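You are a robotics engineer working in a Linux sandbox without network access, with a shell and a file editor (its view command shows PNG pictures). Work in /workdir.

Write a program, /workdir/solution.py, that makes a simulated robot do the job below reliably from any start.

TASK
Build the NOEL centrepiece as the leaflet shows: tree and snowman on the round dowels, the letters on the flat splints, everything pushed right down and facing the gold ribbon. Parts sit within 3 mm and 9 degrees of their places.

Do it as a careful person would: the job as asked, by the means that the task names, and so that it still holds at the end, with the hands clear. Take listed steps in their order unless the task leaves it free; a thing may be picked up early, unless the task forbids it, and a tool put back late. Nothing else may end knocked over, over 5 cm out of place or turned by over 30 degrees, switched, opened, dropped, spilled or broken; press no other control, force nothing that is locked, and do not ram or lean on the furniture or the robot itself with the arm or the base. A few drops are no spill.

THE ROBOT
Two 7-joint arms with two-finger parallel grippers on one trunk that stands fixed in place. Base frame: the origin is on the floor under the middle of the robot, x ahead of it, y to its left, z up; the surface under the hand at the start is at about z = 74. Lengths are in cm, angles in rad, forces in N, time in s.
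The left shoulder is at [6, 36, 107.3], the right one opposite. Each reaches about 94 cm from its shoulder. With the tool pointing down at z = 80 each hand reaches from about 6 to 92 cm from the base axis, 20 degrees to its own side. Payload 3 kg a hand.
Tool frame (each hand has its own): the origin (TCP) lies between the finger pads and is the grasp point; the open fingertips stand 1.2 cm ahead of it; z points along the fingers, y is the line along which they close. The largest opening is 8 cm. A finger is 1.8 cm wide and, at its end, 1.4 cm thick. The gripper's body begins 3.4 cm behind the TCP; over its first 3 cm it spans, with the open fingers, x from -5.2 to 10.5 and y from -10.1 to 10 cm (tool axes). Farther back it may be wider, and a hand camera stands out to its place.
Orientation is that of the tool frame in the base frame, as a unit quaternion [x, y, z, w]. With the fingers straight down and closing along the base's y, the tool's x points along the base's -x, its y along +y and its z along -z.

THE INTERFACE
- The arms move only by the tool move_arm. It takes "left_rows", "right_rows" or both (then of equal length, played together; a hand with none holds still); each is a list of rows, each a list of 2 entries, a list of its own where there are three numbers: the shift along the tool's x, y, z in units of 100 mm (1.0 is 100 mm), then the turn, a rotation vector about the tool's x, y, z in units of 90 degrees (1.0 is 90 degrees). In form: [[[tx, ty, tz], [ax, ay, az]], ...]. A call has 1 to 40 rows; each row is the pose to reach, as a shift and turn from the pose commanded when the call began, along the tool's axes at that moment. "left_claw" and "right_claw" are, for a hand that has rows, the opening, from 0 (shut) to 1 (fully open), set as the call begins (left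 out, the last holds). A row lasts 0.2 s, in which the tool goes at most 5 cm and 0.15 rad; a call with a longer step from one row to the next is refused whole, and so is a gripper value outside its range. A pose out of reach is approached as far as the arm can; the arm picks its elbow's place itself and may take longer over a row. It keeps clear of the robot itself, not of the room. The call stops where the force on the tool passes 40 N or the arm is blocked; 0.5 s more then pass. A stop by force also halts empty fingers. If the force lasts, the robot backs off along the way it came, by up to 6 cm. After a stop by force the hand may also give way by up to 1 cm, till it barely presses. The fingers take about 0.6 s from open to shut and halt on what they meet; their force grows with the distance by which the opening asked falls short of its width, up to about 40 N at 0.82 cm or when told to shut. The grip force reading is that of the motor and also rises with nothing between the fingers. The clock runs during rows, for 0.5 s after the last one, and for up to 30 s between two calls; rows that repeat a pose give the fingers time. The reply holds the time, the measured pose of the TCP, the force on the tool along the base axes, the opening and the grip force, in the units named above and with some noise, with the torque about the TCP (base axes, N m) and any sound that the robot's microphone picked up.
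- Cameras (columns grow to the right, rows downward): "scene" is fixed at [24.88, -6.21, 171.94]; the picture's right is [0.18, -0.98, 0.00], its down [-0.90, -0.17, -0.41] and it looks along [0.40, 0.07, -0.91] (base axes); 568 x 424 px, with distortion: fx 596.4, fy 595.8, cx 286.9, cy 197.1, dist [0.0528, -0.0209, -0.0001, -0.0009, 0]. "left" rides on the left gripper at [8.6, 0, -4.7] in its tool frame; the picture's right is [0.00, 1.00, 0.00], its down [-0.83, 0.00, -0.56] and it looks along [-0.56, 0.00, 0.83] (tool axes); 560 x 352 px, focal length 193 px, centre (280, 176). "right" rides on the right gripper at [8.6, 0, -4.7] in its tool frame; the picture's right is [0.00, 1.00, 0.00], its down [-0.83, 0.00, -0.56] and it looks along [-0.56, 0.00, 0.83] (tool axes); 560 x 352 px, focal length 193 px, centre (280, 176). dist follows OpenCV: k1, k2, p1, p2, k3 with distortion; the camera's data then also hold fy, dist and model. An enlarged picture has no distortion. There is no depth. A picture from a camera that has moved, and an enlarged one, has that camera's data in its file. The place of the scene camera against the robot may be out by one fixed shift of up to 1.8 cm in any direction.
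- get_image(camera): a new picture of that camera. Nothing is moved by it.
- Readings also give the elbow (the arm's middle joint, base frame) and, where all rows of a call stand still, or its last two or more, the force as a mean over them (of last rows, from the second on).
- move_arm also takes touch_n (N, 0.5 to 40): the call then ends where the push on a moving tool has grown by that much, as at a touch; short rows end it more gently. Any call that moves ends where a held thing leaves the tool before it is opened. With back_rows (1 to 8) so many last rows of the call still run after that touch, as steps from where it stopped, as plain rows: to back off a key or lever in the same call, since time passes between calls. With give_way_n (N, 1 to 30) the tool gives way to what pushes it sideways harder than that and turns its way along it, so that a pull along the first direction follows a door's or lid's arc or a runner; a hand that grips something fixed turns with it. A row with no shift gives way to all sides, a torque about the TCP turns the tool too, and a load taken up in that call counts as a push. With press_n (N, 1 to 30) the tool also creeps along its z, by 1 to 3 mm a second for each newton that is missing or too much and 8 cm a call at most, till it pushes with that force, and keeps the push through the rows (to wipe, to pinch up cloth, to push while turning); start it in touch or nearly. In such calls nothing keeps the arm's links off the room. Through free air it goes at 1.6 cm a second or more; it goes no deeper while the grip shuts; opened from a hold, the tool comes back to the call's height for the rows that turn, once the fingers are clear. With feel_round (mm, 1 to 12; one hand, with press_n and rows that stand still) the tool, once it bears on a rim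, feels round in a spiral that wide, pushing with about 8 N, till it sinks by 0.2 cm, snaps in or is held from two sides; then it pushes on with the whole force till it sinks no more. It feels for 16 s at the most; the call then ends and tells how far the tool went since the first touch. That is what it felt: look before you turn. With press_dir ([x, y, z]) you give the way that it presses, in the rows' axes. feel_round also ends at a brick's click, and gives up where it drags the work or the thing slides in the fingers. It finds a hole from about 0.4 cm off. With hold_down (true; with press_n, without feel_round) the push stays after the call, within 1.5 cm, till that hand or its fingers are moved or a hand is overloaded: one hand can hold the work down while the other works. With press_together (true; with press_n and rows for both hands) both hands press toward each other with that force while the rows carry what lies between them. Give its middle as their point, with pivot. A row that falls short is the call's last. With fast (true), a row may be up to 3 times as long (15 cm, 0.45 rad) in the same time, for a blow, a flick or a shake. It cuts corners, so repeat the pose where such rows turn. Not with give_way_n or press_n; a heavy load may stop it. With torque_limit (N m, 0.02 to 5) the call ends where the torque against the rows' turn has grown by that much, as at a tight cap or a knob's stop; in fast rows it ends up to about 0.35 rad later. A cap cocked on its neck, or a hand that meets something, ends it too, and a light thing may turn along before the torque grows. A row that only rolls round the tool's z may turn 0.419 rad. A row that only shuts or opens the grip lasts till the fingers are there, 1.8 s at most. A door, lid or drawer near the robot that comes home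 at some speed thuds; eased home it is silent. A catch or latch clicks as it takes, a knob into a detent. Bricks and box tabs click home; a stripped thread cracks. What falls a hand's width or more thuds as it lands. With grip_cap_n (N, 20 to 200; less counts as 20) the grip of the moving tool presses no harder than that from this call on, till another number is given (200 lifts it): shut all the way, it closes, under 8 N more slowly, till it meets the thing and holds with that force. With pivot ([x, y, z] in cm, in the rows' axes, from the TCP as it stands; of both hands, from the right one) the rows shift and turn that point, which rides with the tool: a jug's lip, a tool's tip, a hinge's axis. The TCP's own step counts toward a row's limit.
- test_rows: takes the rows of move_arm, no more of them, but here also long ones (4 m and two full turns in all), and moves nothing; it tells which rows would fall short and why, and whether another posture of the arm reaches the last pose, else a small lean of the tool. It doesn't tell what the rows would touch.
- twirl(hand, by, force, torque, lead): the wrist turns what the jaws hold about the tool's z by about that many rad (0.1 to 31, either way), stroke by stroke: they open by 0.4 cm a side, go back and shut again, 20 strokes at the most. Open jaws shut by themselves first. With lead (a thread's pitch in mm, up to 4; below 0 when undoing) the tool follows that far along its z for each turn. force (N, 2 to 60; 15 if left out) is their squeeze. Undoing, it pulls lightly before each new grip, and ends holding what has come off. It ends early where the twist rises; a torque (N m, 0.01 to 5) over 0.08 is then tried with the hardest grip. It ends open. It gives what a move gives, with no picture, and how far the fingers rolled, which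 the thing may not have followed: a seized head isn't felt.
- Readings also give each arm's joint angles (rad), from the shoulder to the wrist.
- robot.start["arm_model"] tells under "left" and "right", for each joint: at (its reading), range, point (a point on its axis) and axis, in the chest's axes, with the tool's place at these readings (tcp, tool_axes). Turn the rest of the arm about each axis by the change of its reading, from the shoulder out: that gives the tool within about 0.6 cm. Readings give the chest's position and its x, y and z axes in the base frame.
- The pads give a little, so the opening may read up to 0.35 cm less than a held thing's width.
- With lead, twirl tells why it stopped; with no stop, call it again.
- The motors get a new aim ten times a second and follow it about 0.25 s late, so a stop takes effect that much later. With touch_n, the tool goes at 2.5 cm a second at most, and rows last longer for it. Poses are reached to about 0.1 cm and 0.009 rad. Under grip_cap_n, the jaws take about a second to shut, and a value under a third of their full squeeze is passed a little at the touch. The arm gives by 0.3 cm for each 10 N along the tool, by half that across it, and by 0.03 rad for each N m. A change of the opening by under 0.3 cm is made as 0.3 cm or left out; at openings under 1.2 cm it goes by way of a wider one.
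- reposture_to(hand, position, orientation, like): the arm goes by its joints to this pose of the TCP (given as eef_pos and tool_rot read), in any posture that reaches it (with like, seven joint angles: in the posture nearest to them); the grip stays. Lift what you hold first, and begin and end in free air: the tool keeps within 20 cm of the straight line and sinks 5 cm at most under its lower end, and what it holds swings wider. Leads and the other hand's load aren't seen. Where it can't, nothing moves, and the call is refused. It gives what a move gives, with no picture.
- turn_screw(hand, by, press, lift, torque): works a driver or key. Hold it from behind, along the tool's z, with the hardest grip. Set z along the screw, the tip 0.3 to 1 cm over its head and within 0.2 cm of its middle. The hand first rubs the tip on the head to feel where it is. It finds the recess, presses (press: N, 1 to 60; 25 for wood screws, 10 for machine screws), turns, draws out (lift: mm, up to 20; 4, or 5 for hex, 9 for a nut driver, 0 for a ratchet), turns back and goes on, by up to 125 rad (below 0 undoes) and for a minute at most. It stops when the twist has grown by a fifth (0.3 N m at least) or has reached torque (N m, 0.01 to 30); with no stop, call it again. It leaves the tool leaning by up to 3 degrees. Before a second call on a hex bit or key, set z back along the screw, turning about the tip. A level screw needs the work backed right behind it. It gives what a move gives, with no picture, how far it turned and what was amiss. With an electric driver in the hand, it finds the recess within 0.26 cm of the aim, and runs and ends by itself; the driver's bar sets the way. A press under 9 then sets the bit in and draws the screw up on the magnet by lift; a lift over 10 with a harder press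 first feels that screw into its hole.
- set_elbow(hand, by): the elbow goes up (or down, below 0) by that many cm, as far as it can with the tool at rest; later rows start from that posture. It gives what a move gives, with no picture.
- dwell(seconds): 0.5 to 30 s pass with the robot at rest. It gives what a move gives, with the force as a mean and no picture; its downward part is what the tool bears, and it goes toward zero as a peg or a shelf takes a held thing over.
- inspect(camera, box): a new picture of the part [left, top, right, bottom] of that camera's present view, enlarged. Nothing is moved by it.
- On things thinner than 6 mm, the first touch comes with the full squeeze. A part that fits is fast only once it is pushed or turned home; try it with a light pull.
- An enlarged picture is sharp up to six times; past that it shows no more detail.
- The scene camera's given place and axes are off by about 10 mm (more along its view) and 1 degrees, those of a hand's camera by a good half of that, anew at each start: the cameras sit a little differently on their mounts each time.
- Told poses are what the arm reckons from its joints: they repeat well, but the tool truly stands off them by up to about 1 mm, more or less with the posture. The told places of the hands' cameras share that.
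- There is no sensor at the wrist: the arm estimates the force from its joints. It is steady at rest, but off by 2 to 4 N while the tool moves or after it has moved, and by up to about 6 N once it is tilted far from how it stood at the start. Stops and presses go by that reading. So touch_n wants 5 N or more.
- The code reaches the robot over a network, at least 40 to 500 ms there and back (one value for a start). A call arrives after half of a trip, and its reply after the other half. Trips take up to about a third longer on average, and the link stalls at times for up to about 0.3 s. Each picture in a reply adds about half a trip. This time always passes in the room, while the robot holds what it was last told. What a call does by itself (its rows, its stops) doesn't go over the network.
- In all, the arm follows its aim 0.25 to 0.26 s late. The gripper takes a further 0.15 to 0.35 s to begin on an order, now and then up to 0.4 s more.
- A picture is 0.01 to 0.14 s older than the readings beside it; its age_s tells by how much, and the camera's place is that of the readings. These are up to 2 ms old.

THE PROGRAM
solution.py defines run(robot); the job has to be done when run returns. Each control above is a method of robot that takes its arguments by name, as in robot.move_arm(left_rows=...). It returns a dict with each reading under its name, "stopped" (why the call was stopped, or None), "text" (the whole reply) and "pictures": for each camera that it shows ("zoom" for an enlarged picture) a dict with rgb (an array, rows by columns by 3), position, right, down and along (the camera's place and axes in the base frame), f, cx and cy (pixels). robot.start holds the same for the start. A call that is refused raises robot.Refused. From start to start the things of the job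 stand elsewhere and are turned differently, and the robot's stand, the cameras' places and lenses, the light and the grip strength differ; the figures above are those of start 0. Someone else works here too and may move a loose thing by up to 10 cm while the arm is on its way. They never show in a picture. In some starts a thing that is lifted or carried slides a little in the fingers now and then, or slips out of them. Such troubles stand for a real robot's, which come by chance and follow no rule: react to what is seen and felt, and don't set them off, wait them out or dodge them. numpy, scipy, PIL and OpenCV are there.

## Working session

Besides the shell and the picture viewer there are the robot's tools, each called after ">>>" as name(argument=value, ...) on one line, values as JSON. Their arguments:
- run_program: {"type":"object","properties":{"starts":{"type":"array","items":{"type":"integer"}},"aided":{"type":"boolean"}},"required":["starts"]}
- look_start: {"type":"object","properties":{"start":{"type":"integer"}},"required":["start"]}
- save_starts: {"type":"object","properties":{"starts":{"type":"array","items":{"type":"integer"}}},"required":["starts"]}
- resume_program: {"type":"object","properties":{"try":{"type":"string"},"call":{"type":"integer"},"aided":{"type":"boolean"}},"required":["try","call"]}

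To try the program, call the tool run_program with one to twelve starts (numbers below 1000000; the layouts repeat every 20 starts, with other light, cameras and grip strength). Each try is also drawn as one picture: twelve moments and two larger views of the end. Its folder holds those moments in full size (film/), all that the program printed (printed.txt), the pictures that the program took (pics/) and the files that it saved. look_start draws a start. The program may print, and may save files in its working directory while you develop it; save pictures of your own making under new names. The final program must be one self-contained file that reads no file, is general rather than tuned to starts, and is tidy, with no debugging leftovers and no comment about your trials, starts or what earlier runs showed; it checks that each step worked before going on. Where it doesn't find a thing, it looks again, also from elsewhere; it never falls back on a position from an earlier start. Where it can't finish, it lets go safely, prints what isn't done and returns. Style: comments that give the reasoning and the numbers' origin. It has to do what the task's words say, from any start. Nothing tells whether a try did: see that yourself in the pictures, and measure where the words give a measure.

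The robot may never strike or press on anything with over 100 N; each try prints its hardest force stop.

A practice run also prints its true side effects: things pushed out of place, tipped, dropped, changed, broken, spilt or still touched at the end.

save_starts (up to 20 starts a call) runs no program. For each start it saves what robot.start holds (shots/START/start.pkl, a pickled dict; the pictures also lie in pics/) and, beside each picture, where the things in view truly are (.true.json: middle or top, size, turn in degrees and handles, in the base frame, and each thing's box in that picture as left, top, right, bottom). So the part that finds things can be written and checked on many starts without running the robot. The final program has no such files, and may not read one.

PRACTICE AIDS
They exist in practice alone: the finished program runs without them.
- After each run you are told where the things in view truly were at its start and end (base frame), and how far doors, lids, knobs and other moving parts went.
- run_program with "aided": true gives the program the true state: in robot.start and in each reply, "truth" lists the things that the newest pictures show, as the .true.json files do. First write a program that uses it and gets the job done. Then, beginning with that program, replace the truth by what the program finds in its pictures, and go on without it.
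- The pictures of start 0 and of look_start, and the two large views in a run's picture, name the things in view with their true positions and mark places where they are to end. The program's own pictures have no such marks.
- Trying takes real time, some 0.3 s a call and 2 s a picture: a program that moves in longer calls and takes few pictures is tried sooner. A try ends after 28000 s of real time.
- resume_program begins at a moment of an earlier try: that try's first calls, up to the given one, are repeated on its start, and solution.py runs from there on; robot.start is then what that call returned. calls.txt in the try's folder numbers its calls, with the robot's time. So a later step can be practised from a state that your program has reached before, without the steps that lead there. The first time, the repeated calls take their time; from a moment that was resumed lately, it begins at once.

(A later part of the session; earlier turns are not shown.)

```bash
cd /workdir/dev; sed -n 284,403p src/g_job.py
```

```text
            self.call(arm)
            load, hover = Load(part, plan.grip, inverse(plan.grip.tool)), shifted(release, EZ * (part.depth + 4 - plan.rise))
            if arm.reaches(*self.over(arm, shifted(grasp, EZ * HOVER)), grasp,
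                           *self.route(arm, grasp, hover, load, self.bench.relief(part)), release):
                return plan
        return None

    def detour(self, planner, limit):
        """A plan that stands a part elsewhere, from where it can be seated."""
        part = planner.part
        grasps = planner.grasps(part.pose, part.grips + (part.spares if part.fallen() else []))
        for spot in planner.free_spots():
            firsts = filter(None, (planner.plans(grasps, [goal]) for goal in planner.stood_on(spot)))
            legs = [(first, planner.to_seat(first[0].goal)) for first in firsts]
            for first, second in sorted(filter(all, legs), key=lambda leg: leg[0][0].cost + 2 * leg[1][0].cost)[:3]:
                plan = first[0].cost < limit and self.feasible(second, limit) and self.feasible(first, limit)
                if plan:
                    return plan
        return None

    def clearing(self, part, limit):
        """A plan that takes the neighbour away that hinders the fingers most."""
        options = []
        for other in self.bench.loose_near(part, 12):
            planner = Planner(self.bench, self.arms, part, other)
            cost = next((plan.cost for plan in itertools.chain(planner.to_seat(part.pose), planner.relays())), np.inf)
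            if cost <= limit:
                options.append((cost, np.linalg.norm(other.place() - part.place()), other))
        for _, distance, other in sorted(options, key=lambda option: option[:2]):
            mover = Planner(self.bench, self.arms, other)
            goals = [goal for spot in mover.free_spots(8) if np.linalg.norm(spot - part.place()) > max(distance + 3, 10)
                     for goal in mover.stood_on(spot)]
            plan = self.feasible(mover.plans(mover.grasps(other.pose, other.grips), goals), limit)
            if plan:
                return plan
        return None

    def shifting(self, planner):
        """A plan that lays a part in the open, where more grips have room. It lies as it does now,
        but for a ball: that can only be seated by its sides, so these are brought level."""
        part = planner.part
        spots, stances = [s for s in planner.free_spots() if np.linalg.norm(s - part.place()) > 5], [part.pose[:3, :3]]
        if part.ball:
            spots, stances = spots[:1], [turn(swing(down, -EZ)) for down in spiral(60) if abs(down[1]) < 0.4 and down[0] > -0.6]
        goals = [part.shape.set_on(spot, axes) for spot in spots for stance in stances for axes in turns_about_z(stance, 8)]
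        return self.feasible(planner.plans(planner.grasps(part.pose, part.grips + part.spares)[:40], goals, 1.0))

    def next_step(self, part):
        """The plan that seats a part. Where that is tight or out of reach, one that makes it much easier, or None."""
        planner = Planner(self.bench, self.arms, part)
        # A ball has to stand before it is sure which way up it is, and it won't come off without its dowel.
        plan = None if part.ball and part.fallen() else self.feasible(planner.to_seat(part.pose))
        if not plan or plan.cost > 3.2 and not part.moved:
            limit = plan.cost - 1.2 if plan else 100
            plan = (self.feasible(planner.relays(), limit) or part.stances and self.detour(planner, limit)
                    or self.clearing(part, limit) or plan or (None if part.moved else self.shifting(planner)))
        return plan

    def approach(self, plan):
        """Brings the open fingers round a part."""
        arm, part, grip, bench = plan.arm, plan.part, plan.grip, self.bench
        part.pose = plan.start
        self.call(arm)
        self.travel(arm, shifted(part.pose @ grip.tool, EZ * HOVER), opening=plan.opening)
        # Someone may have moved things meanwhile: look before going down, and again before closing.
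        wide, views = arm.picture(), [arm.picture(around(apply(part.pose, part.shape.corners), 1.5))]
        there = [bench.refit(other, [wide], False) for other in bench.loose_near(part, 14)]
        if not all([*there, bench.threaded(part) or bench.refit(part, views)]):
            raise Mishap("something has been moved")
        grasp = part.pose @ grip.tool
        # From so near, things are known twice as well as when the grip was chosen.
        if Planner(bench, [arm], part).has_room(grasp, grip, plan.opening, Relief([(part.shape, part.pose)], 0), 0.5):
            arm.move(at_height(grasp, arm.aim[2, 3]), shifted(grasp, EZ * 4))
            if not arm.attempt(grasp, step=0.5, touch_n=TOUCH_FORCE) or arm.measured[2, 3] < grasp[2, 3] + 0.2:
                return
        part.forgo(grip)
        raise Mishap("the fingers have no room")

    def take(self, plan):
        """Closes on a part, anew until the grip is steady and central: a ball may dodge the pads."""
        arm, part, grip = plan.arm, plan.part, plan.grip
        shut = grip.shut
        for tries_left in reversed(range(5 if shut else 1)):
            if not self.bench.refit(part, [arm.picture(around(apply(part.pose, part.shape.corners), 0.8))]):
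                raise Mishap("it has moved")
            shift = (part.pose @ grip.tool - arm.measured)[:3, 3] * (1, 1, 0)
            if np.linalg.norm(shift) > 0.08:
                arm.move(shifted(arm.aim, shift), step=0.3)
            # A lying stick is lower than a picture is exact: its grips stop short of it.
            if not part.stances and np.linalg.norm(apply(grip.tool, EZ * PAD_MIDDLE)[:2]) > 0.5:
                arm.attempt(arm.aim @ pose(EZ * 0.8), step=0.04, touch_n=TOUCH_FORCE)
            stood, steady = part.pose, arm.close(shut, grip.width)
            # The jaws centre the part and square it to the pads.
            slid = (inverse(arm.measured) @ stood @ grip.tool)[:3, 3] * (1, 0, 1)
            arm.load = Load(part, grip, pose(slid) @ inverse(grip.tool))
            part.lose()
            held = self.in_hand(arm) if arm.holds() or not tries_left else arm.load.pose
            # Foam yields at 2 to 3 N. Where it holds the fingers off their aim with more, they hunt later on: ask for less.
            held_off = arm.width > shut + 0.05 and arm.squeeze > 3.4 and grip.width - shut > 0.4
            if not tries_left or steady and not held_off and arm.holds() and abs((held @ grip.tool)[0, 3]) < 0.5:
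                return
            if held_off:
                shut = min(shut + 0.15 * (grip.width - grip.shut), grip.width - 0.22)
            arm.claw(plan.opening)
            part.pose, arm.load = shifted(stood, (arm.measured @ held - stood)[:3, 3] * (1, 1, 0)), None

    def pick(self, plan):
        arm = plan.arm
        self.approach(plan)
        if not plan.part.fallen() and plan.part.pose[2, 3] < self.bench.frame[2, 3] - 1:
            plan.part.origin = plan.part.pose
        self.take(plan)
        arm.move(shifted(arm.aim, EZ * 3), step=0.5, touch_n=2 * TOUCH_FORCE)
        arm.move(*self.over(arm, arm.aim))
        self.in_hand(arm)

    def present(self, giver):
        """Holds a part out for the other hand. Returns that hand's plan and where it has to grasp."""
        part, grip, _ = giver.load
        planner, back, refused = Planner(self.bench, self.arms, part), pose(EZ * -STAND_OFF), set()
```

```bash
cd /workdir/dev; cat src/e_bench.py
```

```text
# ---------------------------------------------------------------- what is on the table

UPRIGHT = [np.eye(3)]
LEANING = UPRIGHT + turns_about_z(turn(EX * 0.42), 8)  # a flat part may lie across the board's edge
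ALL_ROUND = np.arange(24) * np.pi / 12
ACROSS, ALONG = (np.pi / 2, -np.pi / 2), (0, np.pi)  # closing on a part's front and back, or on its sides
PITCHES = np.radians((0, 12, -12, 24, -24, 36, -36, 48, -48, 58, -58))
HOLE_DEPTH = 2.1
MOST_TURN = 0.15  # the task's 9 degrees, less what a fit may be out

Grip = namedtuple("Grip", "tool width shut cost")  # the tool's pose in the part's frame


def grips(point, bearings, width, squash=None, cost=0.0, facing=0.0, pitches=PITCHES, short=0.0):
    """Ways to close across a width with the pads' middle at a point of a part, or so far short of it.
    Foam is squashed by so much; without a squash the jaws shut with their least force. Facing
    is the cost of a camera that can't see the part's front."""
    found = []
    for bearing, pitch in itertools.product(bearings, pitches):
        axes = turn(EZ * bearing) @ turn(EY * pitch) @ DOWN
        found.append(Grip(pose(point - (PAD_MIDDLE + short) * axes[:, 2], axes), width, width - squash if squash else 0,
                          cost + facing * (1 - np.cos(bearing)) / 2))
    return found


def any_way(point, bearings, width, squash=None, cost=0.0, short=0.0):
    """Grips from all round their closing line, for a part that has fallen. Where it lies aslant,
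    one finger would reach the ground first, so there are also some with just the fingertips."""
    return [grip for less in (0, 0.4)
            for grip in grips(point, bearings, width, squash, cost + 2 * less, pitches=ALL_ROUND, short=short + less)]


def along_line(point, line, *details):
    """The same for a closing line that need not be level in the part's frame."""
    return [grip._replace(tool=pose(point, turn(swing(EY, line))) @ grip.tool) for grip in any_way(np.zeros(3), (0,), *details)]


class Thing:
    """Something to be found in the pictures. Its pose is None as long as that is unknown."""

    def __init__(self, name, shape, stances):
        self.name, self.shape, self.stances = name, shape, stances
        self.pose = self.last_place = None
        self.mirages = []  # places where it seemed to be, until a closer look

    def place(self):
        """Where its middle is, or was last."""
        return self.last_place if self.pose is None else apply(self.pose, self.shape.middle)

    def lose(self):
        self.last_place, self.pose = self.place(), None


class Part(Thing):
    """A piece of the kit. Its seat is in the plinth's frame, on a peg or in a hole. It fits in
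    that many turns (symmetry), and may be let go that far over its seat to slide down (slide).
    Its grips serve to seat it, its spare grips only to take it up and pass it on."""

    def __init__(self, name, shape, stances, symmetry, holds, spares, seat, peg=None, slide=0.0, foam=True):
        super().__init__(name, shape, stances)
        self.symmetry, self.grips, self.spares, self.seat = symmetry, holds, spares, np.asarray(seat, float)
        self.peg, self.slide, self.foam = peg, slide, foam
        self.height, self.ball = shape.corners[:, 2].max(), shape.paint == "white"
        # How far it travels from its first touch of the peg or the hole to its seat.
        self.depth = peg.seat[2] + peg.height - self.seat[2] if peg else HOLE_DEPTH
        self.done = self.moved = False
        self.most_turn = 0.07 if self.ball else 0.11  # later work may turn it, and bar the way to a ball
        self.origin = None  # where it last stood on the board
        self.steps = self.aims = 0
        self.drags = []  # from where it has been dragged, and which way

    def turns(self, placed):
        """The poses that look the same as this one."""
        return [pose(placed[:3, 3], placed[:3, :3] @ axes) for axes in turns_about_z(np.eye(3), self.symmetry)]

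    def end_for_end(self, placed):
        """A stick looks the same that way round, too."""
        return placed @ pose(EZ * self.height, turn(EY * np.pi))

    def forgo(self, grip):
        """Drops a grip that has failed; there are many like it."""
        self.grips, self.spares = ([other for other in group if other is not grip] for group in (self.grips, self.spares))

    def doubt(self, grip):
        """Makes all grips dearer that are turned like one that came to grief, so that a fault doesn't repeat itself."""
        self.grips, self.spares = ([other._replace(cost=other.cost + 0.4 * (gap(other.tool, grip.tool)[1] < 0.1))
                                    for other in group] for group in (self.grips, self.spares))

    def vain_ways(self):
        """The ways it has been dragged without leaving its place."""
        return [way for place, way in self.drags if np.linalg.norm(place - self.place()) < 0.5]

    def fallen(self):
        return tilt_of(self.pose) > (0.3 if self.ball else 0.6)


def tier(name, shape, level, dowel):
    # The pads have to reach the rim, which is only 0.7 high. A deep squash squeezes big round
    # parts out sideways, so these get about 3 N. The palm meets the dowel before the lower tiers
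    # are down: once they are 1.5 cm on, they slide the rest.
    width = 2 * shape.corners[:, 0].max()
    squash = min(0.18 * width, 0.8) if width > 3 else None
    holds = grips(EZ * 1.2, ALL_ROUND, width, squash) + grips(EZ * 1.45, ALL_ROUND, width, squash, 0.5)
    spares = any_way(EZ * 0.1, ALL_ROUND, width, squash or 0.5)
    return Part(name, shape, LEANING, 24, holds, spares, HOLES[0] + EZ * level, dowel, slide=7.3 - level)


def ball(name, shape, level, dowel, slide):
    """A ball is held across its middle. Fallen, any line through it will do that misses its flat ends."""
    middle, width = shape.pieces[0].middle, 2 * shape.corners[:, 1].max()
    # The squeeze turns it to the nearest eighth of a turn from its front. With another part on it,
    # only the fingertips get at it, from far aside: that will do to turn it.
    holds = [grip for k, bearing in enumerate(ALL_ROUND) for cost, pitches, short in ((0, PITCHES, 0), (5, PITCHES[-2:], 0.8))
             for grip in grips(middle, [bearing], width, 1.0, cost + 2 * (k % 3 > 0), 0.8, pitches, short)]
    spares = [grip for line in spiral(80) if abs(line[2]) < 0.8 for grip in along_line(middle, line, width, 1.0)]
    if shape is HEAD:  # the nose has to be between the pads, or beside them
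        holds, spares = ([grip for grip in group if abs(grip.tool[0, 1]) < 0.72 or abs(grip.tool[0, 0]) > 0.55]
                         for group in (holds, spares))
    return Part(name, shape, UPRIGHT, 1, holds, spares, HOLES[1] + EZ * level, dowel, slide=slide)


def letter(name, shape, symmetry, splint, tops, sides, hidden=0.0):
    """A letter is seated by its faces at one of its tops. Its slot is only a fifth wider than the splint,
    so the squash has to be slight. Under whole pads the foam then yields at 2 N and creeps out; with its
    top edge on the pads it keeps its shape, and is held with 5 N. By its sides (middle, height, width)
    it holds only with a squash that shortens its slot too much, unless they are close together.
    Hidden is the cost of a camera on its left, where a neighbour may be in the way."""
    holds = [grip for u, z, (bearing, cost) in itertools.product(tops, (5.6, 5.9), zip(ACROSS, (0, hidden)))
             for grip in grips((0, -u, z), [bearing], 2.0, 0.15, cost + 0.2 * abs(u) + z - 5.6)]
    inside = shape.core[np.unique(shape.core[:, 1:].round(), axis=0, return_index=True)[1]]
    spares = [grip for _, y, z in inside if z < 3 for grip in any_way((0, y, z), ACROSS, 2.0, 0.6)]
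    spares += [grip for u in tops for line in (EZ, -EZ) for grip in along_line((0, -u, 3.1), line, 6.2, 0.85, 0.6, 0.3)]
    for u, z, width in sides:
        holds += grips((0, -u, z), ALONG, width, 0.15, 0.6, 0.5) if width < 3 else []
        spares += any_way((0, -u, z), ALONG, width, 0.85 if width > 3 else 0.45, 0.3, short=0.3)
    stances = turns_about_z(np.eye(3), 30 // symmetry, 2 * np.pi / symmetry)
    return Part(name, shape, stances, symmetry, holds, spares, splint.seat + EZ * HOLE_DEPTH, splint)


def stick(name, shape, symmetry, holds, heights, hole, slide):
    """Where it lies, the fingertips stop over it and feel the rest of their way down."""
    spares = [grip for z in heights for bearings, width in zip((ACROSS, ALONG), np.ptp(shape.corners, axis=0))
              for grip in grips(EZ * z, bearings, width, pitches=ACROSS, short=1.05)]
    return Part(name, shape, [], symmetry, holds, spares, hole - EZ * HOLE_DEPTH, slide=slide, foam=False)


def kit():
    """The parts in the leaflet's order. Among the splints and the letters that is free: the palm
    has no room beside the snowman, so the splint and the letter there are held by their sides,
    which needs an empty rack for the one and no neighbour for the other."""
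    dowels = [stick(f"the {name}'s dowel", DOWEL, 24, grips(EZ * 8.8, ALL_ROUND, 0.6), (3.5, 5, 2), hole, 0.5)
              for name, hole in zip(("tree", "snowman"), HOLES)]
    splint_holds = grips(EZ * 3.0, ACROSS, 0.3) + grips(EZ * 3.0, ALONG, 0.8, cost=0.8)
    n, o, e, l = (stick(f"the {name}'s splint", SPLINT, 2, splint_holds, (0.4,), hole, 0.6)
                  for name, hole in zip("NOEL", HOLES[2:]))
    tiers = [tier(f"the {size} tier", shape, 2 * k, dowels[0])
             for k, (size, shape) in enumerate(zip(("largest", "large", "small", "smallest"), TIERS))]
    star = Part("the star", STAR, turns_about_z(np.eye(3), 12, np.pi), 2,
                [grip for y, z in ((0, 3.2), (0, 3.7), (0.7, 3.4), (-0.7, 3.4))
                 for grip in grips((0, y, z), ACROSS, 1.0, cost=abs(y) + z - 3.2)],
                any_way(EZ * 0.7, np.add.outer(ALONG, (0, 0.1, -0.1)).ravel(), 2.24, short=0.35) + any_way(EZ * 0.2, ACROSS, 2.0, cost=0.3),
                HOLES[0] + EZ * 8, dowels[0], foam=False)
    body, head = ball("the body", BODY, 0, dowels[1], 4.0), ball("the head", HEAD, 4.5, dowels[1], 0.5)
    # The full squeeze would shrink the hat's hole to under 1 mm round the dowel's point; 3 N hold it well.
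    # Pitched, a finger's corner would press on the brim from the lower hold.
    hat = Part("the hat", HAT, LEANING, 24,
               grips(EZ * 1.4, ALL_ROUND, 2.22, 0.35, pitches=[0]) + grips(EZ * 1.7, ALL_ROUND, 2.22, 0.35, 0.2),
               any_way(EZ * -0.25, ALL_ROUND, 3.4, 0.7) + any_way(EZ * 1.6, ALL_ROUND, 2.22, cost=0.2),
               HOLES[1] + EZ * 8, dowels[1])
    return [*dowels, *tiers, star, body, head, hat, o, n, e, l,
            letter("the N", LETTER_N, 1, n, (0, 3.6), ((1.8, 5.0, 5.1), (1.8, 1.5, 5.1))),
            letter("the L", LETTER_L, 1, l, (-1.4,), ((-1.4, 5.2, 1.6), (0, 0.75, 4.4), (-1.4, 2.6, 1.6))),
            letter("the O", LETTER_O, 2, o, (0, -0.8, 0.8), ((0, 4.0, 5.1), (0, 2.2, 5.1))),
            letter("the E", LETTER_E, 1, e, (0, -1.35, 1.35), ((0, 5.3, 4.5), (0, 0.75, 4.5)), 0.6)]


def overlap(a, b):
    """Whether two (shape, pose) pairs claim the same room. A thin shape also fits just inside
    the edge of a thick one of its paint, as a splint does in its rack."""
    (one, here), (other, there) = a, b
    middle = apply(inverse(there) @ here, one.middle)
    if np.linalg.norm(middle - other.middle) > one.radius + other.radius:
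        return False
    return (other.holds(apply(inverse(there) @ here, one.core)) or one.holds(apply(inverse(here) @ there, other.core))
            or len(one.pieces) == 1 and any(piece.paint == one.paint and piece.distance(middle) < 0.05 for piece in other.pieces))


class Bench:
    """Where everything stands, as last seen."""
    CELL = 0.3
    SURE = 0.45  # a shape is there if this share of its edges shows; chance gives up to about a third

    def __init__(self, plinth):
        self.frame = pose(plinth[:3, 3], turn(EZ * yaw_of(plinth)))
        self.parts = kit()
        self.leaflet = Thing("the leaflet", LEAFLET, [turn(EZ * yaw) for yaw in np.radians(np.arange(-21, 22, 1.5))])
        stances = turns_about_z(np.eye(3), 18, np.pi)
        # Each rack with what it holds and where.
        self.racks = [(Thing("the dowels' rack", DOWEL_RACK, stances), DOWEL, (1.92, -1.92)),
                      (Thing("the splints' rack", SPLINT_RACK, stances), SPLINT, (-3.9, -1.3, 1.3, 3.9))]
        self.things = [self.leaflet, *(rack for rack, _, _ in self.racks), *self.parts]

    def solids(self, *but):
        """The shape and pose of all that is known."""
        return [(BOARD, self.frame), (PLINTH, self.frame)] + [
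            (thing.shape, thing.pose) for thing in self.things if thing.pose is not None and thing not in but]

    def relief(self, *but):
        return Relief(self.solids(*but), self.frame[2, 3] + TABLE_TOP)

    def off_board(self, points):
        """How far points lie outside the board, seen from above; below 0 if they are over it."""
        return np.max(np.abs(apply(inverse(self.frame), points)[..., :2] - (3, 0)) - (15, 38), -1)

    def cells(self, low, high, cell):
        """Points on the table, the board and the plinth, in a rectangle of the plinth's frame."""
        grid = np.mgrid[low[0]:high[0]:cell, low[1]:high[1]:cell, :1].reshape(3, -1).T
        off_board, off_plinth = self.off_board(apply(self.frame, grid)), np.max(np.abs(grid[:, :2]) - (6.2, 12.8), 1)
        levels = ((TABLE_TOP, off_board > -1), (BOARD_TOP, (off_board < 1) & (off_plinth > 0)), (0, off_plinth < 1))
        return apply(self.frame, np.vstack([grid[where] + EZ * z for z, where in levels]))

    def seat(self, part):
        return self.frame @ pose(part.seat)

    def loose(self, thing):
        """Whether a thing is known to stand free on the table."""
        return thing.stances and thing.pose is not None and not (thing in self.parts and self.threaded(thing))

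    def loose_near(self, part, distance):
        return [other for other in self.parts
                if other is not part and self.loose(other) and np.linalg.norm(other.place() - part.place()) < distance]

    def turned(self, part):
        """How far a part is from facing the ribbon."""
        return min(abs(wrap(yaw_of(p) - yaw_of(self.frame))) for p in part.turns(part.pose)) if part.symmetry < 3 else 0

    def threaded(self, part):
        """Whether a part is on its peg or in its hole. A letter that is back to front has to come off again."""
        x, y, z = apply(inverse(self.frame), part.pose[:3, 3]) - part.seat
        return (np.hypot(x, y) < 0.7 and -0.5 < z < part.depth - 0.2 and tilt_of(part.pose) < 0.35
                and (part.shape.paint != "red" or self.turned(part) < 1))

    def fit(self, thing, guess, views, **options):
        return fit(thing.shape, guess, views, self.solids(thing, self.leaflet)[1:], **options)

    def rests(self, shape, placed, relief):
        """Whether a shape lies on what is under it, with its weight between the points that bear."""
        points = apply(placed, shape.skin)
        gaps = points[:, 2] - relief.heights(points, 0.125)
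        bearing = points[gaps < max(gaps.min(), -0.2) + 0.25] - points.mean(0)
        return gaps.min() < 0.5 and (bearing @ lathe([(1, 0)], 12).T).max(0).min() > -0.15

    def guesses(self, thing, cells, views):
        """Rough poses, in batches from the likely to the unlikely. A part that has gone from where it was
        may have fallen on any side, or against something, and seldom lands far off."""
        shape, standing = thing.shape, search(thing.shape, thing.stances, cells, views)
        if thing not in self.parts or thing.last_place is None or thing.ball:
            yield standing
            return
        near = np.linalg.norm((cells - thing.last_place)[:, :2], axis=1) < 18
        lying = stances_on(resting_sides(shape), shape, thing.symmetry)
        yield standing + search(shape, lying, cells[near], views)
        yield search(shape, stances_on(spiral(80), shape, thing.symmetry), cells[near], views)
        yield search(shape, lying, cells[~near], views)

    def candidates(self, thing, cells, views):
        """Scored poses for a thing that clash with nothing known."""
        shape, relief, found = thing.shape, self.relief(), []
        for batch in self.guesses(thing, cells, views):
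            for guess in batch:
                chosen = best_views(views, apply(guess, shape.middle))
                placed, score, seen = self.fit(thing, guess, chosen, spread=(0.5, 0.5, 0.5, 0.2, 0.2, 0.2))
                score -= 0.15 * (not self.rests(shape, placed, relief))
                if (score > self.SURE and seen > 3 * shape.radius
                        and not any(overlap((shape, placed), solid) for solid in self.solids())
                        and not any(np.linalg.norm(apply(placed, shape.middle) - place) < 1 for place in thing.mirages)):
                    found.append((score, thing, placed))
            if any(entry[0] > 1.6 * self.SURE for entry in found):
                break
        return sorted(found, key=lambda entry: -entry[0])[:6]

    def find_leaflet(self, views):
        cells = self.cells((24, -20), (44, 20), 0.5)
        fits = [fit(LEAFLET, guess, views, reaches=(1, 0.6, 0.3, 0.2), spread=(1, 1, 0.1, 0.005, 0.005, 0.05))
                for guess in search(LEAFLET, self.leaflet.stances, cells, views, tile=40)]
        placed, score, _ = max(fits, key=lambda entry: entry[1], default=(None, 0, 0))
        if score > self.SURE:
            self.leaflet.pose = placed

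    def find_in_racks(self, views):
        for rack, shape, places in self.racks:
            sticks = [part for part in self.parts if part.shape is shape]
            # The sticks stand on the board, whose height is known better than a rack's.
            level = self.frame[2, 3] + BOARD_TOP
            for guess in (at_height(rack.pose, level) @ pose((0, y, 0)) for y in places if rack.pose is not None):
                missing = next((part for part in sticks if part.pose is None), None)
                if missing and not any(part.pose is not None and overlap((shape, guess), (shape, part.pose)) for part in sticks):
                    placed, score, _ = self.fit(missing, guess, best_views(views, apply(guess, shape.middle)),
                                                spread=(0.1, 0.1, 0.02, 0.04, 0.04, 0.05), pivot=np.zeros(3))
                    if score > self.SURE:
                        missing.pose = placed

    def find_on_seats(self, views):
        """A part that was lost sight of may be on its seat after all."""
        for part in self.parts:
            if part.pose is None and part.last_place is not None and (not part.peg or part.peg.done):
                chosen = best_views(views, apply(self.seat(part), part.shape.middle))
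                fits = [self.fit(part, shifted(self.seat(part), EZ * z), chosen, spread=(0.2, 0.2, 0.3, 0.05, 0.05, 0.15))
                        for z in np.arange(0, part.depth, 0.5)]
                placed, score, seen = max(fits, key=lambda entry: entry[1])
                if score > 1.3 * self.SURE and seen > 3 * part.shape.radius:
                    part.pose = self.refined(part, placed, chosen)[0]

    def find(self, views):
        """Looks for all that is missing. A small letter or tier also fits on a bigger one, so things of
        one paint are shared out among their candidates together."""
        if self.leaflet.pose is None:
            self.find_leaflet(views)
        # Whatever moved one thing may have moved others. Past 35 cm a view is out by more than they may have.
        for thing in filter(self.loose, self.things[1:]):
            near = [view for view in best_views(views, thing.place()) if view.scale(thing.place()) > view.f / 35]
            self.refit(thing, near * (len(near) > 1), False)
        self.find_on_seats(views)
        self.find_in_racks(views)
        missing = [thing for thing in self.things[1:] if thing.pose is None and (thing.stances or thing.last_place is not None)]
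        ground = self.cells((-18, -50), (32, 50), self.CELL)
        tops = np.c_[ground[:, :2], self.relief(self.leaflet).heights(ground)]  # what falls may land on another thing
        ground = np.vstack([ground, tops[tops[:, 2] > ground[:, 2] + 1]])
        for paint in dict.fromkeys(thing.shape.paint for thing in missing):
            cells = painted_cells(paint, ground, views, self.CELL, self.solids())
            options = [self.candidates(thing, cells, views) for thing in missing if thing.shape.paint == paint]
            shares = ([entry for entry in share if entry] for share in itertools.product(*([*o, None] for o in options)))
            for share in sorted(shares, key=lambda share: -sum(entry[0] for entry in share)):
                if not any(overlap((a.shape, here), (b.shape, there))
                           for (_, a, here), (_, b, there) in itertools.combinations(share, 2)):
                    for _, thing, placed in share:
                        thing.pose = placed
                    break
        for thing in (thing for thing in missing if thing.pose is not None):
            thing.pose = self.settled(thing, self.refined(thing, thing.pose, best_views(views, thing.place()))[0])
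        self.find_in_racks(views)

    def refined(self, thing, placed, views):
        """A pose that is nearly right, fitted closely, and its score."""
        def closely(guess):
            return self.fit(thing, guess, views, reaches=(0.25, 0.15, 0.1), spread=(0.2, 0.2, 0.2, 0.1, 0.1, 0.1), slack=0.03)[:2]

        shape = thing.shape
        if shape.paint == "red":  # half a turn out, a letter still fits with two thirds of its edges
            twins = [closely(placed @ pose(shape.middle, turn(half)) @ pose(-shape.middle)) for half in np.pi * np.eye(3)]
            placed = max((placed, closely(placed)[1] + 0.03), *twins, key=lambda entry: entry[1])[0]
        if shape.paint in ("white", "red"):  # a ball over its hole is on its dowel
            placed = best_turn(shape, placed, views, self.solids(thing), np.hypot(*(placed - self.seat(thing))[:2, 3]) < 0.7)
        return closely(placed)

    @staticmethod
    def settled(thing, placed):
        """A thing that seems to lean by under 7 degrees stands upright. A round one that doesn't
        is taken to have its y axis level, as its grips are laid out from there."""
        if not thing.stances and placed[2, 2] < 0:
            placed = thing.end_for_end(placed)
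        axes, up = placed[:3, :3], placed[:3, 2]
        if tilt_of(placed) < 0.12:
            axes = turn(EZ * yaw_of(placed))
        elif getattr(thing, "symmetry", 1) > 2:
            level = unit(np.cross(EZ, up + 1e-6 * EX))
            axes = np.c_[np.cross(level, up), level, up]
        return squared(pose(apply(placed, thing.shape.middle), axes) @ pose(-thing.shape.middle))

    def refit(self, thing, views, close=True):
        """Fits a thing where it last stood. Returns whether it is there; one that is hidden is taken to be."""
        # One picture can't tell how far off a splint is, so that stays near the place that several gave it.
        shifts = (0.1, 0.1, 0.1) if thing.shape is SPLINT else (0.3, 0.3, 0.07)
        placed, score, seen = self.fit(thing, thing.pose, views, spread=(*shifts, 0.03, 0.03, 0.1), slack=0.02)
        if seen > 2 * thing.shape.radius:
            if score < 0.75 * self.SURE:
                thing.lose()
            elif close or gap(placed, thing.pose)[0] > 0.3:
                thing.pose = placed
        return thing.pose is not None

    def faults(self, part):
        """What is wrong with a part's pose. A fit may be out by 2 mm, and nothing on its peg is as far off as 3."""
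        off = apply(inverse(self.frame), part.place()) - part.seat - part.shape.middle
        return [text for text, wrong in (("not pushed down", abs(off[2]) > 0.3), ("off its place", np.hypot(*off[:2]) > 0.45),
                                         ("turned", self.turned(part) > part.most_turn), ("leaning", tilt_of(part.pose) > 0.14)) if wrong]
```

```bash
cd /workdir/dev; cat src/f_plan.py
```

```text
# ---------------------------------------------------------------- choosing a grip

# Start and goal are the part's poses. The hand opens to `opening`, and lets go `rise` over the goal.
# A plan whose goal is its start only takes the part up, to pass it to the other hand.
Plan = namedtuple("Plan", "cost arm part grip opening start goal rise")
TOUCH, GAP = 0.25, 0.18  # the hand keeps at least this far from things: sideways, and over them
LET_GO = 0.3  # how far each finger opens past a part to let it go
STAND_OFF = 18  # a hand that has drawn back so far is clear of the other one, however that is turned
MEETING = (54, 0, 105)  # between the shoulders, and half a palm's length over the finished tree


def crowding(relief, points):
    """A cost for coming close to things."""
    return sum(cost for berth, cost in ((0.5, 1.0), (0.75, 0.4), (1.25, 0.2)) if relief.rise(points, berth) > 0)


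def trail(points, step):
    """Points of a hand, with where they are as it comes or leaves along its fingers."""
    return np.vstack([points - EZ * step * k for k in range(3)])


def by_cost(plans):
    return sorted((plan for plan in plans if plan.cost < np.inf), key=lambda plan: plan.cost)


class Planner:
    """Weighs the ways to take one part from one pose to another."""

    def __init__(self, bench, arms, part, *without):
        self.bench, self.arms, self.part = bench, arms, part
        self.around = bench.relief(part, *without)
        self.hands, self.releases, self.seatings = {}, {}, {}

    def hand(self, tool, *openings):
        if openings not in self.hands:
            self.hands[openings] = hand_points(*openings)
        return apply(tool, self.hands[openings])

    def has_room(self, tool, grip, opening, itself, margin=1.0):
        """Whether the hand can get round the part and close, with a share of its usual margins."""
        points, closed = self.hand(tool, opening), self.hand(tool, grip.width)
        return max(self.around.rise(points, margin * TOUCH), self.around.rise(closed, 0), itself.rise(points, 0)) < -margin * GAP

    def grasps(self, start, grips):
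        """A plan to take the part up from a pose, for each arm and each of the grips that has room."""
        itself, found = Relief([(self.part.shape, start)], 0), []
        for grip in grips:
            tool, options = start @ grip.tool, []
            for room, cost in ((0.7, 0), (0.4, 0.5)) if -tool[2, 2] > np.cos(STEEPEST) else ():
                opening = min(grip.width + 2 * room, FULL_OPENING)
                if self.has_room(tool, grip, opening, itself):
                    options.append((grip.cost + cost + crowding(self.around, self.hand(tool, opening)), opening))
            if options:
                cost, opening = min(options)
                found += [Plan(cost + arm.strain(tool), arm, self.part, grip, opening, start, start, 0) for arm in self.arms]
        return by_cost(found)

    def release(self, arm, tool, grip, slide):
        """The cost of letting go with the tool at a pose, and how far it has to stay above that."""
        key = (np.round(tool, 2) + 0.0).tobytes(), grip.width, slide
        if key not in self.releases:
            points = self.hand(tool, grip.width + 2 * LET_GO)
            rise = max(self.around.rise(points, TOUCH) + GAP, self.around.rise(self.hand(tool, grip.width), 0) + GAP, 0)
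            cost = 0.1 * rise + crowding(self.around, points + EZ * (rise + GAP)) if rise <= slide else np.inf
            self.releases[key] = {other: (cost + other.strain(shifted(tool, EZ * rise)), rise) for other in self.arms}
        return self.releases[key][arm]

    def plans(self, grasps, goals, slide=0.0):
        """The ways from any of the grasps to any of the goals, the best first."""
        found = []
        for plan, goal in itertools.product(grasps, goals):
            if -(goal @ plan.grip.tool)[2, 2] > np.cos(STEEPEST):
                cost, rise = self.release(plan.arm, goal @ plan.grip.tool, plan.grip, slide)
                found.append(plan._replace(cost=plan.cost + cost, goal=goal, rise=rise))
        return by_cost(found)

    def seating(self, grasps):
        return self.plans(grasps, self.part.turns(self.bench.seat(self.part)), self.part.slide)

    def to_seat(self, start):
        return self.seating(self.grasps(start, self.part.grips))

    def strokes(self):
        """Lists of plans that turn the part on its peg towards its seat, with room all the way round:
        first those that get there, then those that get less and less far."""
        part = self.part
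        seat = min(part.turns(self.bench.seat(part)), key=lambda p: gap(p, part.pose)[1])
        off, slide = wrap(yaw_of(part.pose) - yaw_of(seat)), min(part.slide, (part.pose - seat)[2, 3] + 0.4)
        stages = [self.grasps(part.pose, part.grips)]
        for left in np.linspace(off, 0, int(abs(off) / 0.2) + 2)[1:]:
            stages.append(self.plans(stages[-1], [seat @ pose(axes=turn(EZ * left))], max(slide, 0)))
        return stages[:0:-1]

    def free_spots(self, count=4):
        """Points on the board with the most room round them, near ones first, 5 cm apart or more."""
        bench = self.bench
        cells = apply(bench.frame, np.mgrid[-8:15:1.0, -34:35:1.0, BOARD_TOP:0:9].reshape(3, -1).T)
        vacant = np.uint8(self.around.grown[0] < cells[0, 2] + 0.1)
        room = cv2.distanceTransform(vacant, cv2.DIST_L2, 5)[tuple(self.around.cells(cells).T)] * Relief.CELL
        merit = np.minimum(room, 7) - 0.1 * np.linalg.norm(cells - self.part.place(), axis=1)
        spots = []
        for k in np.argsort(-merit):
            if room[k] > 4 and len(spots) < count and all(np.linalg.norm(cells[k] - spot) >= 5 for spot in spots):
                spots.append(cells[k])
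        return spots

    def stood_on(self, spot):
        """The part standing on a spot, in eight turns."""
        return [self.part.shape.set_on(spot, axes) for axes in turns_about_z(np.eye(3), 8)]

    # ------------------------------------------------------------ where no grip has room

    def ways_out(self):
        """(cost, shift) for the straight ways on which the part can slide, those that end in the open first."""
        points, found = apply(self.part.pose, self.part.shape.skin), []
        ground = points[:, 2].min()
        for way in (way for way in lathe([(1, 0)], 16) if all(way @ vain < 0.6 for vain in self.part.vain_ways())):
            for length in range(1, 3 if self.part.ball else 7):  # a ball would roll out from under the fingers
                moved = points + way * length
                # The table may end a few cm past the board.
                here, there = (self.bench.off_board(p.mean(0)) for p in (points, moved))
                if self.around.rise(moved, 0) > 0.3 or there > max(here, 2.5):
                    break
                tight = sum(self.around.heights(moved, berth).max() > ground + 0.4 for berth in (1, 2, 3))
                falls = self.around.heights(moved).min() < ground - 0.4
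                found.append((tight + 1.5 * falls + 0.1 * abs(length - 3), way * length))
        return sorted(found, key=lambda entry: entry[0])

    def touches(self):
        """(cost, arm, tool pose) for the ways to set the shut fingertips on the part, over its weight if they can."""
        itself, found = Relief([(self.part.shape, self.part.pose)], 0), []
        weight = apply(self.part.pose, self.part.shape.skin.mean(0))
        sole = np.mgrid[-0.6:0.7:0.2, -1.2:1.3:0.2, 1.2:2].reshape(3, -1).T  # the fingers' ends, less a rim of 3 mm
        for shift, yaw, lean in itertools.product(np.mgrid[-1.2:1.3:0.6, -1.2:1.3:0.6, :1].reshape(3, -1).T, ALL_ROUND[::2],
                                                  (0 * EX, *lathe([(0.3, 0)], 4))):
            tool = tool_pose(weight + shift, yaw, lean)
            tool = shifted(tool, EZ * itself.rise(self.hand(tool, 0), 0))
            points = apply(tool, sole)
            bearing = points[points[:, 2] - itself.heights(points) < 0.15]
            if len(bearing) and self.around.rise(self.hand(tool, 0), TOUCH) < 0:
                cost = np.linalg.norm((bearing.mean(0) - weight)[:2]) + 2 / len(bearing) + crowding(self.around, self.hand(tool, 0) + EZ * GAP)
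                found += [(cost + arm.strain(tool), arm, tool) for arm in self.arms]
        return sorted((entry for entry in found if entry[0] < np.inf), key=lambda entry: entry[0])

    def sweeps(self, tool, shift):
        """Whether the shut hand has room all along a shift."""
        return all(self.around.rise(self.hand(tool, 0) + share * shift, TOUCH) < 0 for share in np.linspace(0, 1, 5))

    def drags(self):
        """(arm, tool pose, shift) for the ways to drag the part under the fingertips, the best first."""
        pairs = itertools.product(self.ways_out(), self.touches()[:40])
        for (_, shift), (_, arm, tool) in sorted(pairs, key=lambda pair: pair[0][0] + pair[1][0]):
            if self.sweeps(tool, shift):
                yield arm, tool, shift

    def pushes(self):
        """The same for the ways to push it from behind, in line with its weight and 5 mm over its ground."""
        itself, points = Relief([(self.part.shape, self.part.pose)], 0), apply(self.part.pose, self.part.shape.skin)
        tools = [tool_pose(points.mean(0), yaw, lean) for lean in (0 * EX, *lathe([(0.4, 0)], 4)) for yaw in ALL_ROUND[::3]]
        tools = [shifted(tool, EZ * (points[:, 2].min() + 0.5 - self.hand(tool, 0)[:, 2].min())) for tool in tools]
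        for (_, shift), tool in itertools.product(self.ways_out(), tools):
            starts = (shifted(tool, -back * unit(shift)) for back in np.arange(2, 7, 0.25))
            start = next((start for start in starts if itself.rise(self.hand(start, 0), TOUCH) < 0), None)
            if start is not None and self.sweeps(start, shift + 2 * TOUCH * unit(shift)):
                yield min(self.arms, key=lambda arm: arm.strain(start)), start, shift + 2 * TOUCH * unit(shift)

    # ------------------------------------------------------------ from hand to hand

    def takers(self, giver, grip, held, margin):
        """Plans by which the other hand can take the part out of a grip and seat it, the best first."""
        part, taker = self.part, next(arm for arm in self.arms if arm is not giver)
        if taker not in self.seatings:
            plans = self.seating([Plan(g.cost, taker, part, g, g.width + 1.2, None, None, 0) for g in part.grips])
            self.seatings[taker] = by_cost({id(plan.grip): plan for plan in reversed(plans)}.values())
        fingers = KDTree(trail(finger_points(grip.shut or grip.width, grip.width + 2 * LET_GO), 1.5))
        body = KDTree(trail(HAND_SKIN, 3))
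        for plan in self.seatings[taker]:
            tool = held @ plan.grip.tool
            if tool[2, 2] < 0.2:  # the hands come from sides that are about a right angle apart, or more
                tips = apply(tool, trail(finger_points(plan.opening, plan.grip.shut or plan.grip.width), 1.5))
                # Each tool stands 1 mm off its reading, and 0.01 rad, which tells at the palms' ends.
                if not any(np.isfinite(tree.query(points, distance_upper_bound=berth + margin)[0]).any() for tree, points, berth in (
                        (fingers, tips, 0.25), (body, tips, 0.5), (fingers, apply(tool, HAND_SKIN), 0.5),
                        (body, apply(tool, trail(HAND_SKIN, 3)), 0.6))):
                    if part.shape.distance(apply(plan.grip.tool, trail(hand_points(plan.opening), 1.5))).min() > 0.15:
                        yield plan

    def meetings(self, giver, grip, held, margin=0.0):
        """(cost, the giver's tool pose, the taker's plan) for the ways to meet, the easiest first.
        Each hand points towards the other, so that the arms don't cross."""
        found = []
        for plan in itertools.islice(self.takers(giver, grip, held, margin), 8):
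            for lean, bearing, yaw in itertools.product(np.arange(0.3, 1.6, 0.21), (0, 0.4), ALL_ROUND):
                mine = tool_pose(MEETING, yaw, turn(EZ * bearing * giver.side) @ EX * -lean * giver.side)
                theirs = mine @ held @ plan.grip.tool
                if theirs[1, 2] * giver.side > 0.25 and theirs[0, 2] > -0.2:
                    strain = sum(arm.strain(tool @ pose(EZ * -back), 1.6, 0.9)
                                 for arm, tool in ((giver, mine), (plan.arm, theirs)) for back in (0, STAND_OFF))
                    found.append((plan.cost + 0.15 * strain, mine, plan))
        return sorted((entry for entry in found if entry[0] < np.inf), key=lambda entry: entry[0])

    def relays(self):
        """Plans to take a fallen part up so that the other hand can get at it, the best first."""
        part = self.part
        starts = [part.pose] if part.stances else [part.pose, part.end_for_end(part.pose)]
        plans = by_cost(plan for start in starts if part.fallen() for plan in self.grasps(start, part.spares))
        for margin, plan in itertools.product((0.3, 0), plans[:60]):  # the part may shift as the jaws close
            if self.meetings(plan.arm, plan.grip, inverse(plan.grip.tool), margin):
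                yield plan
```

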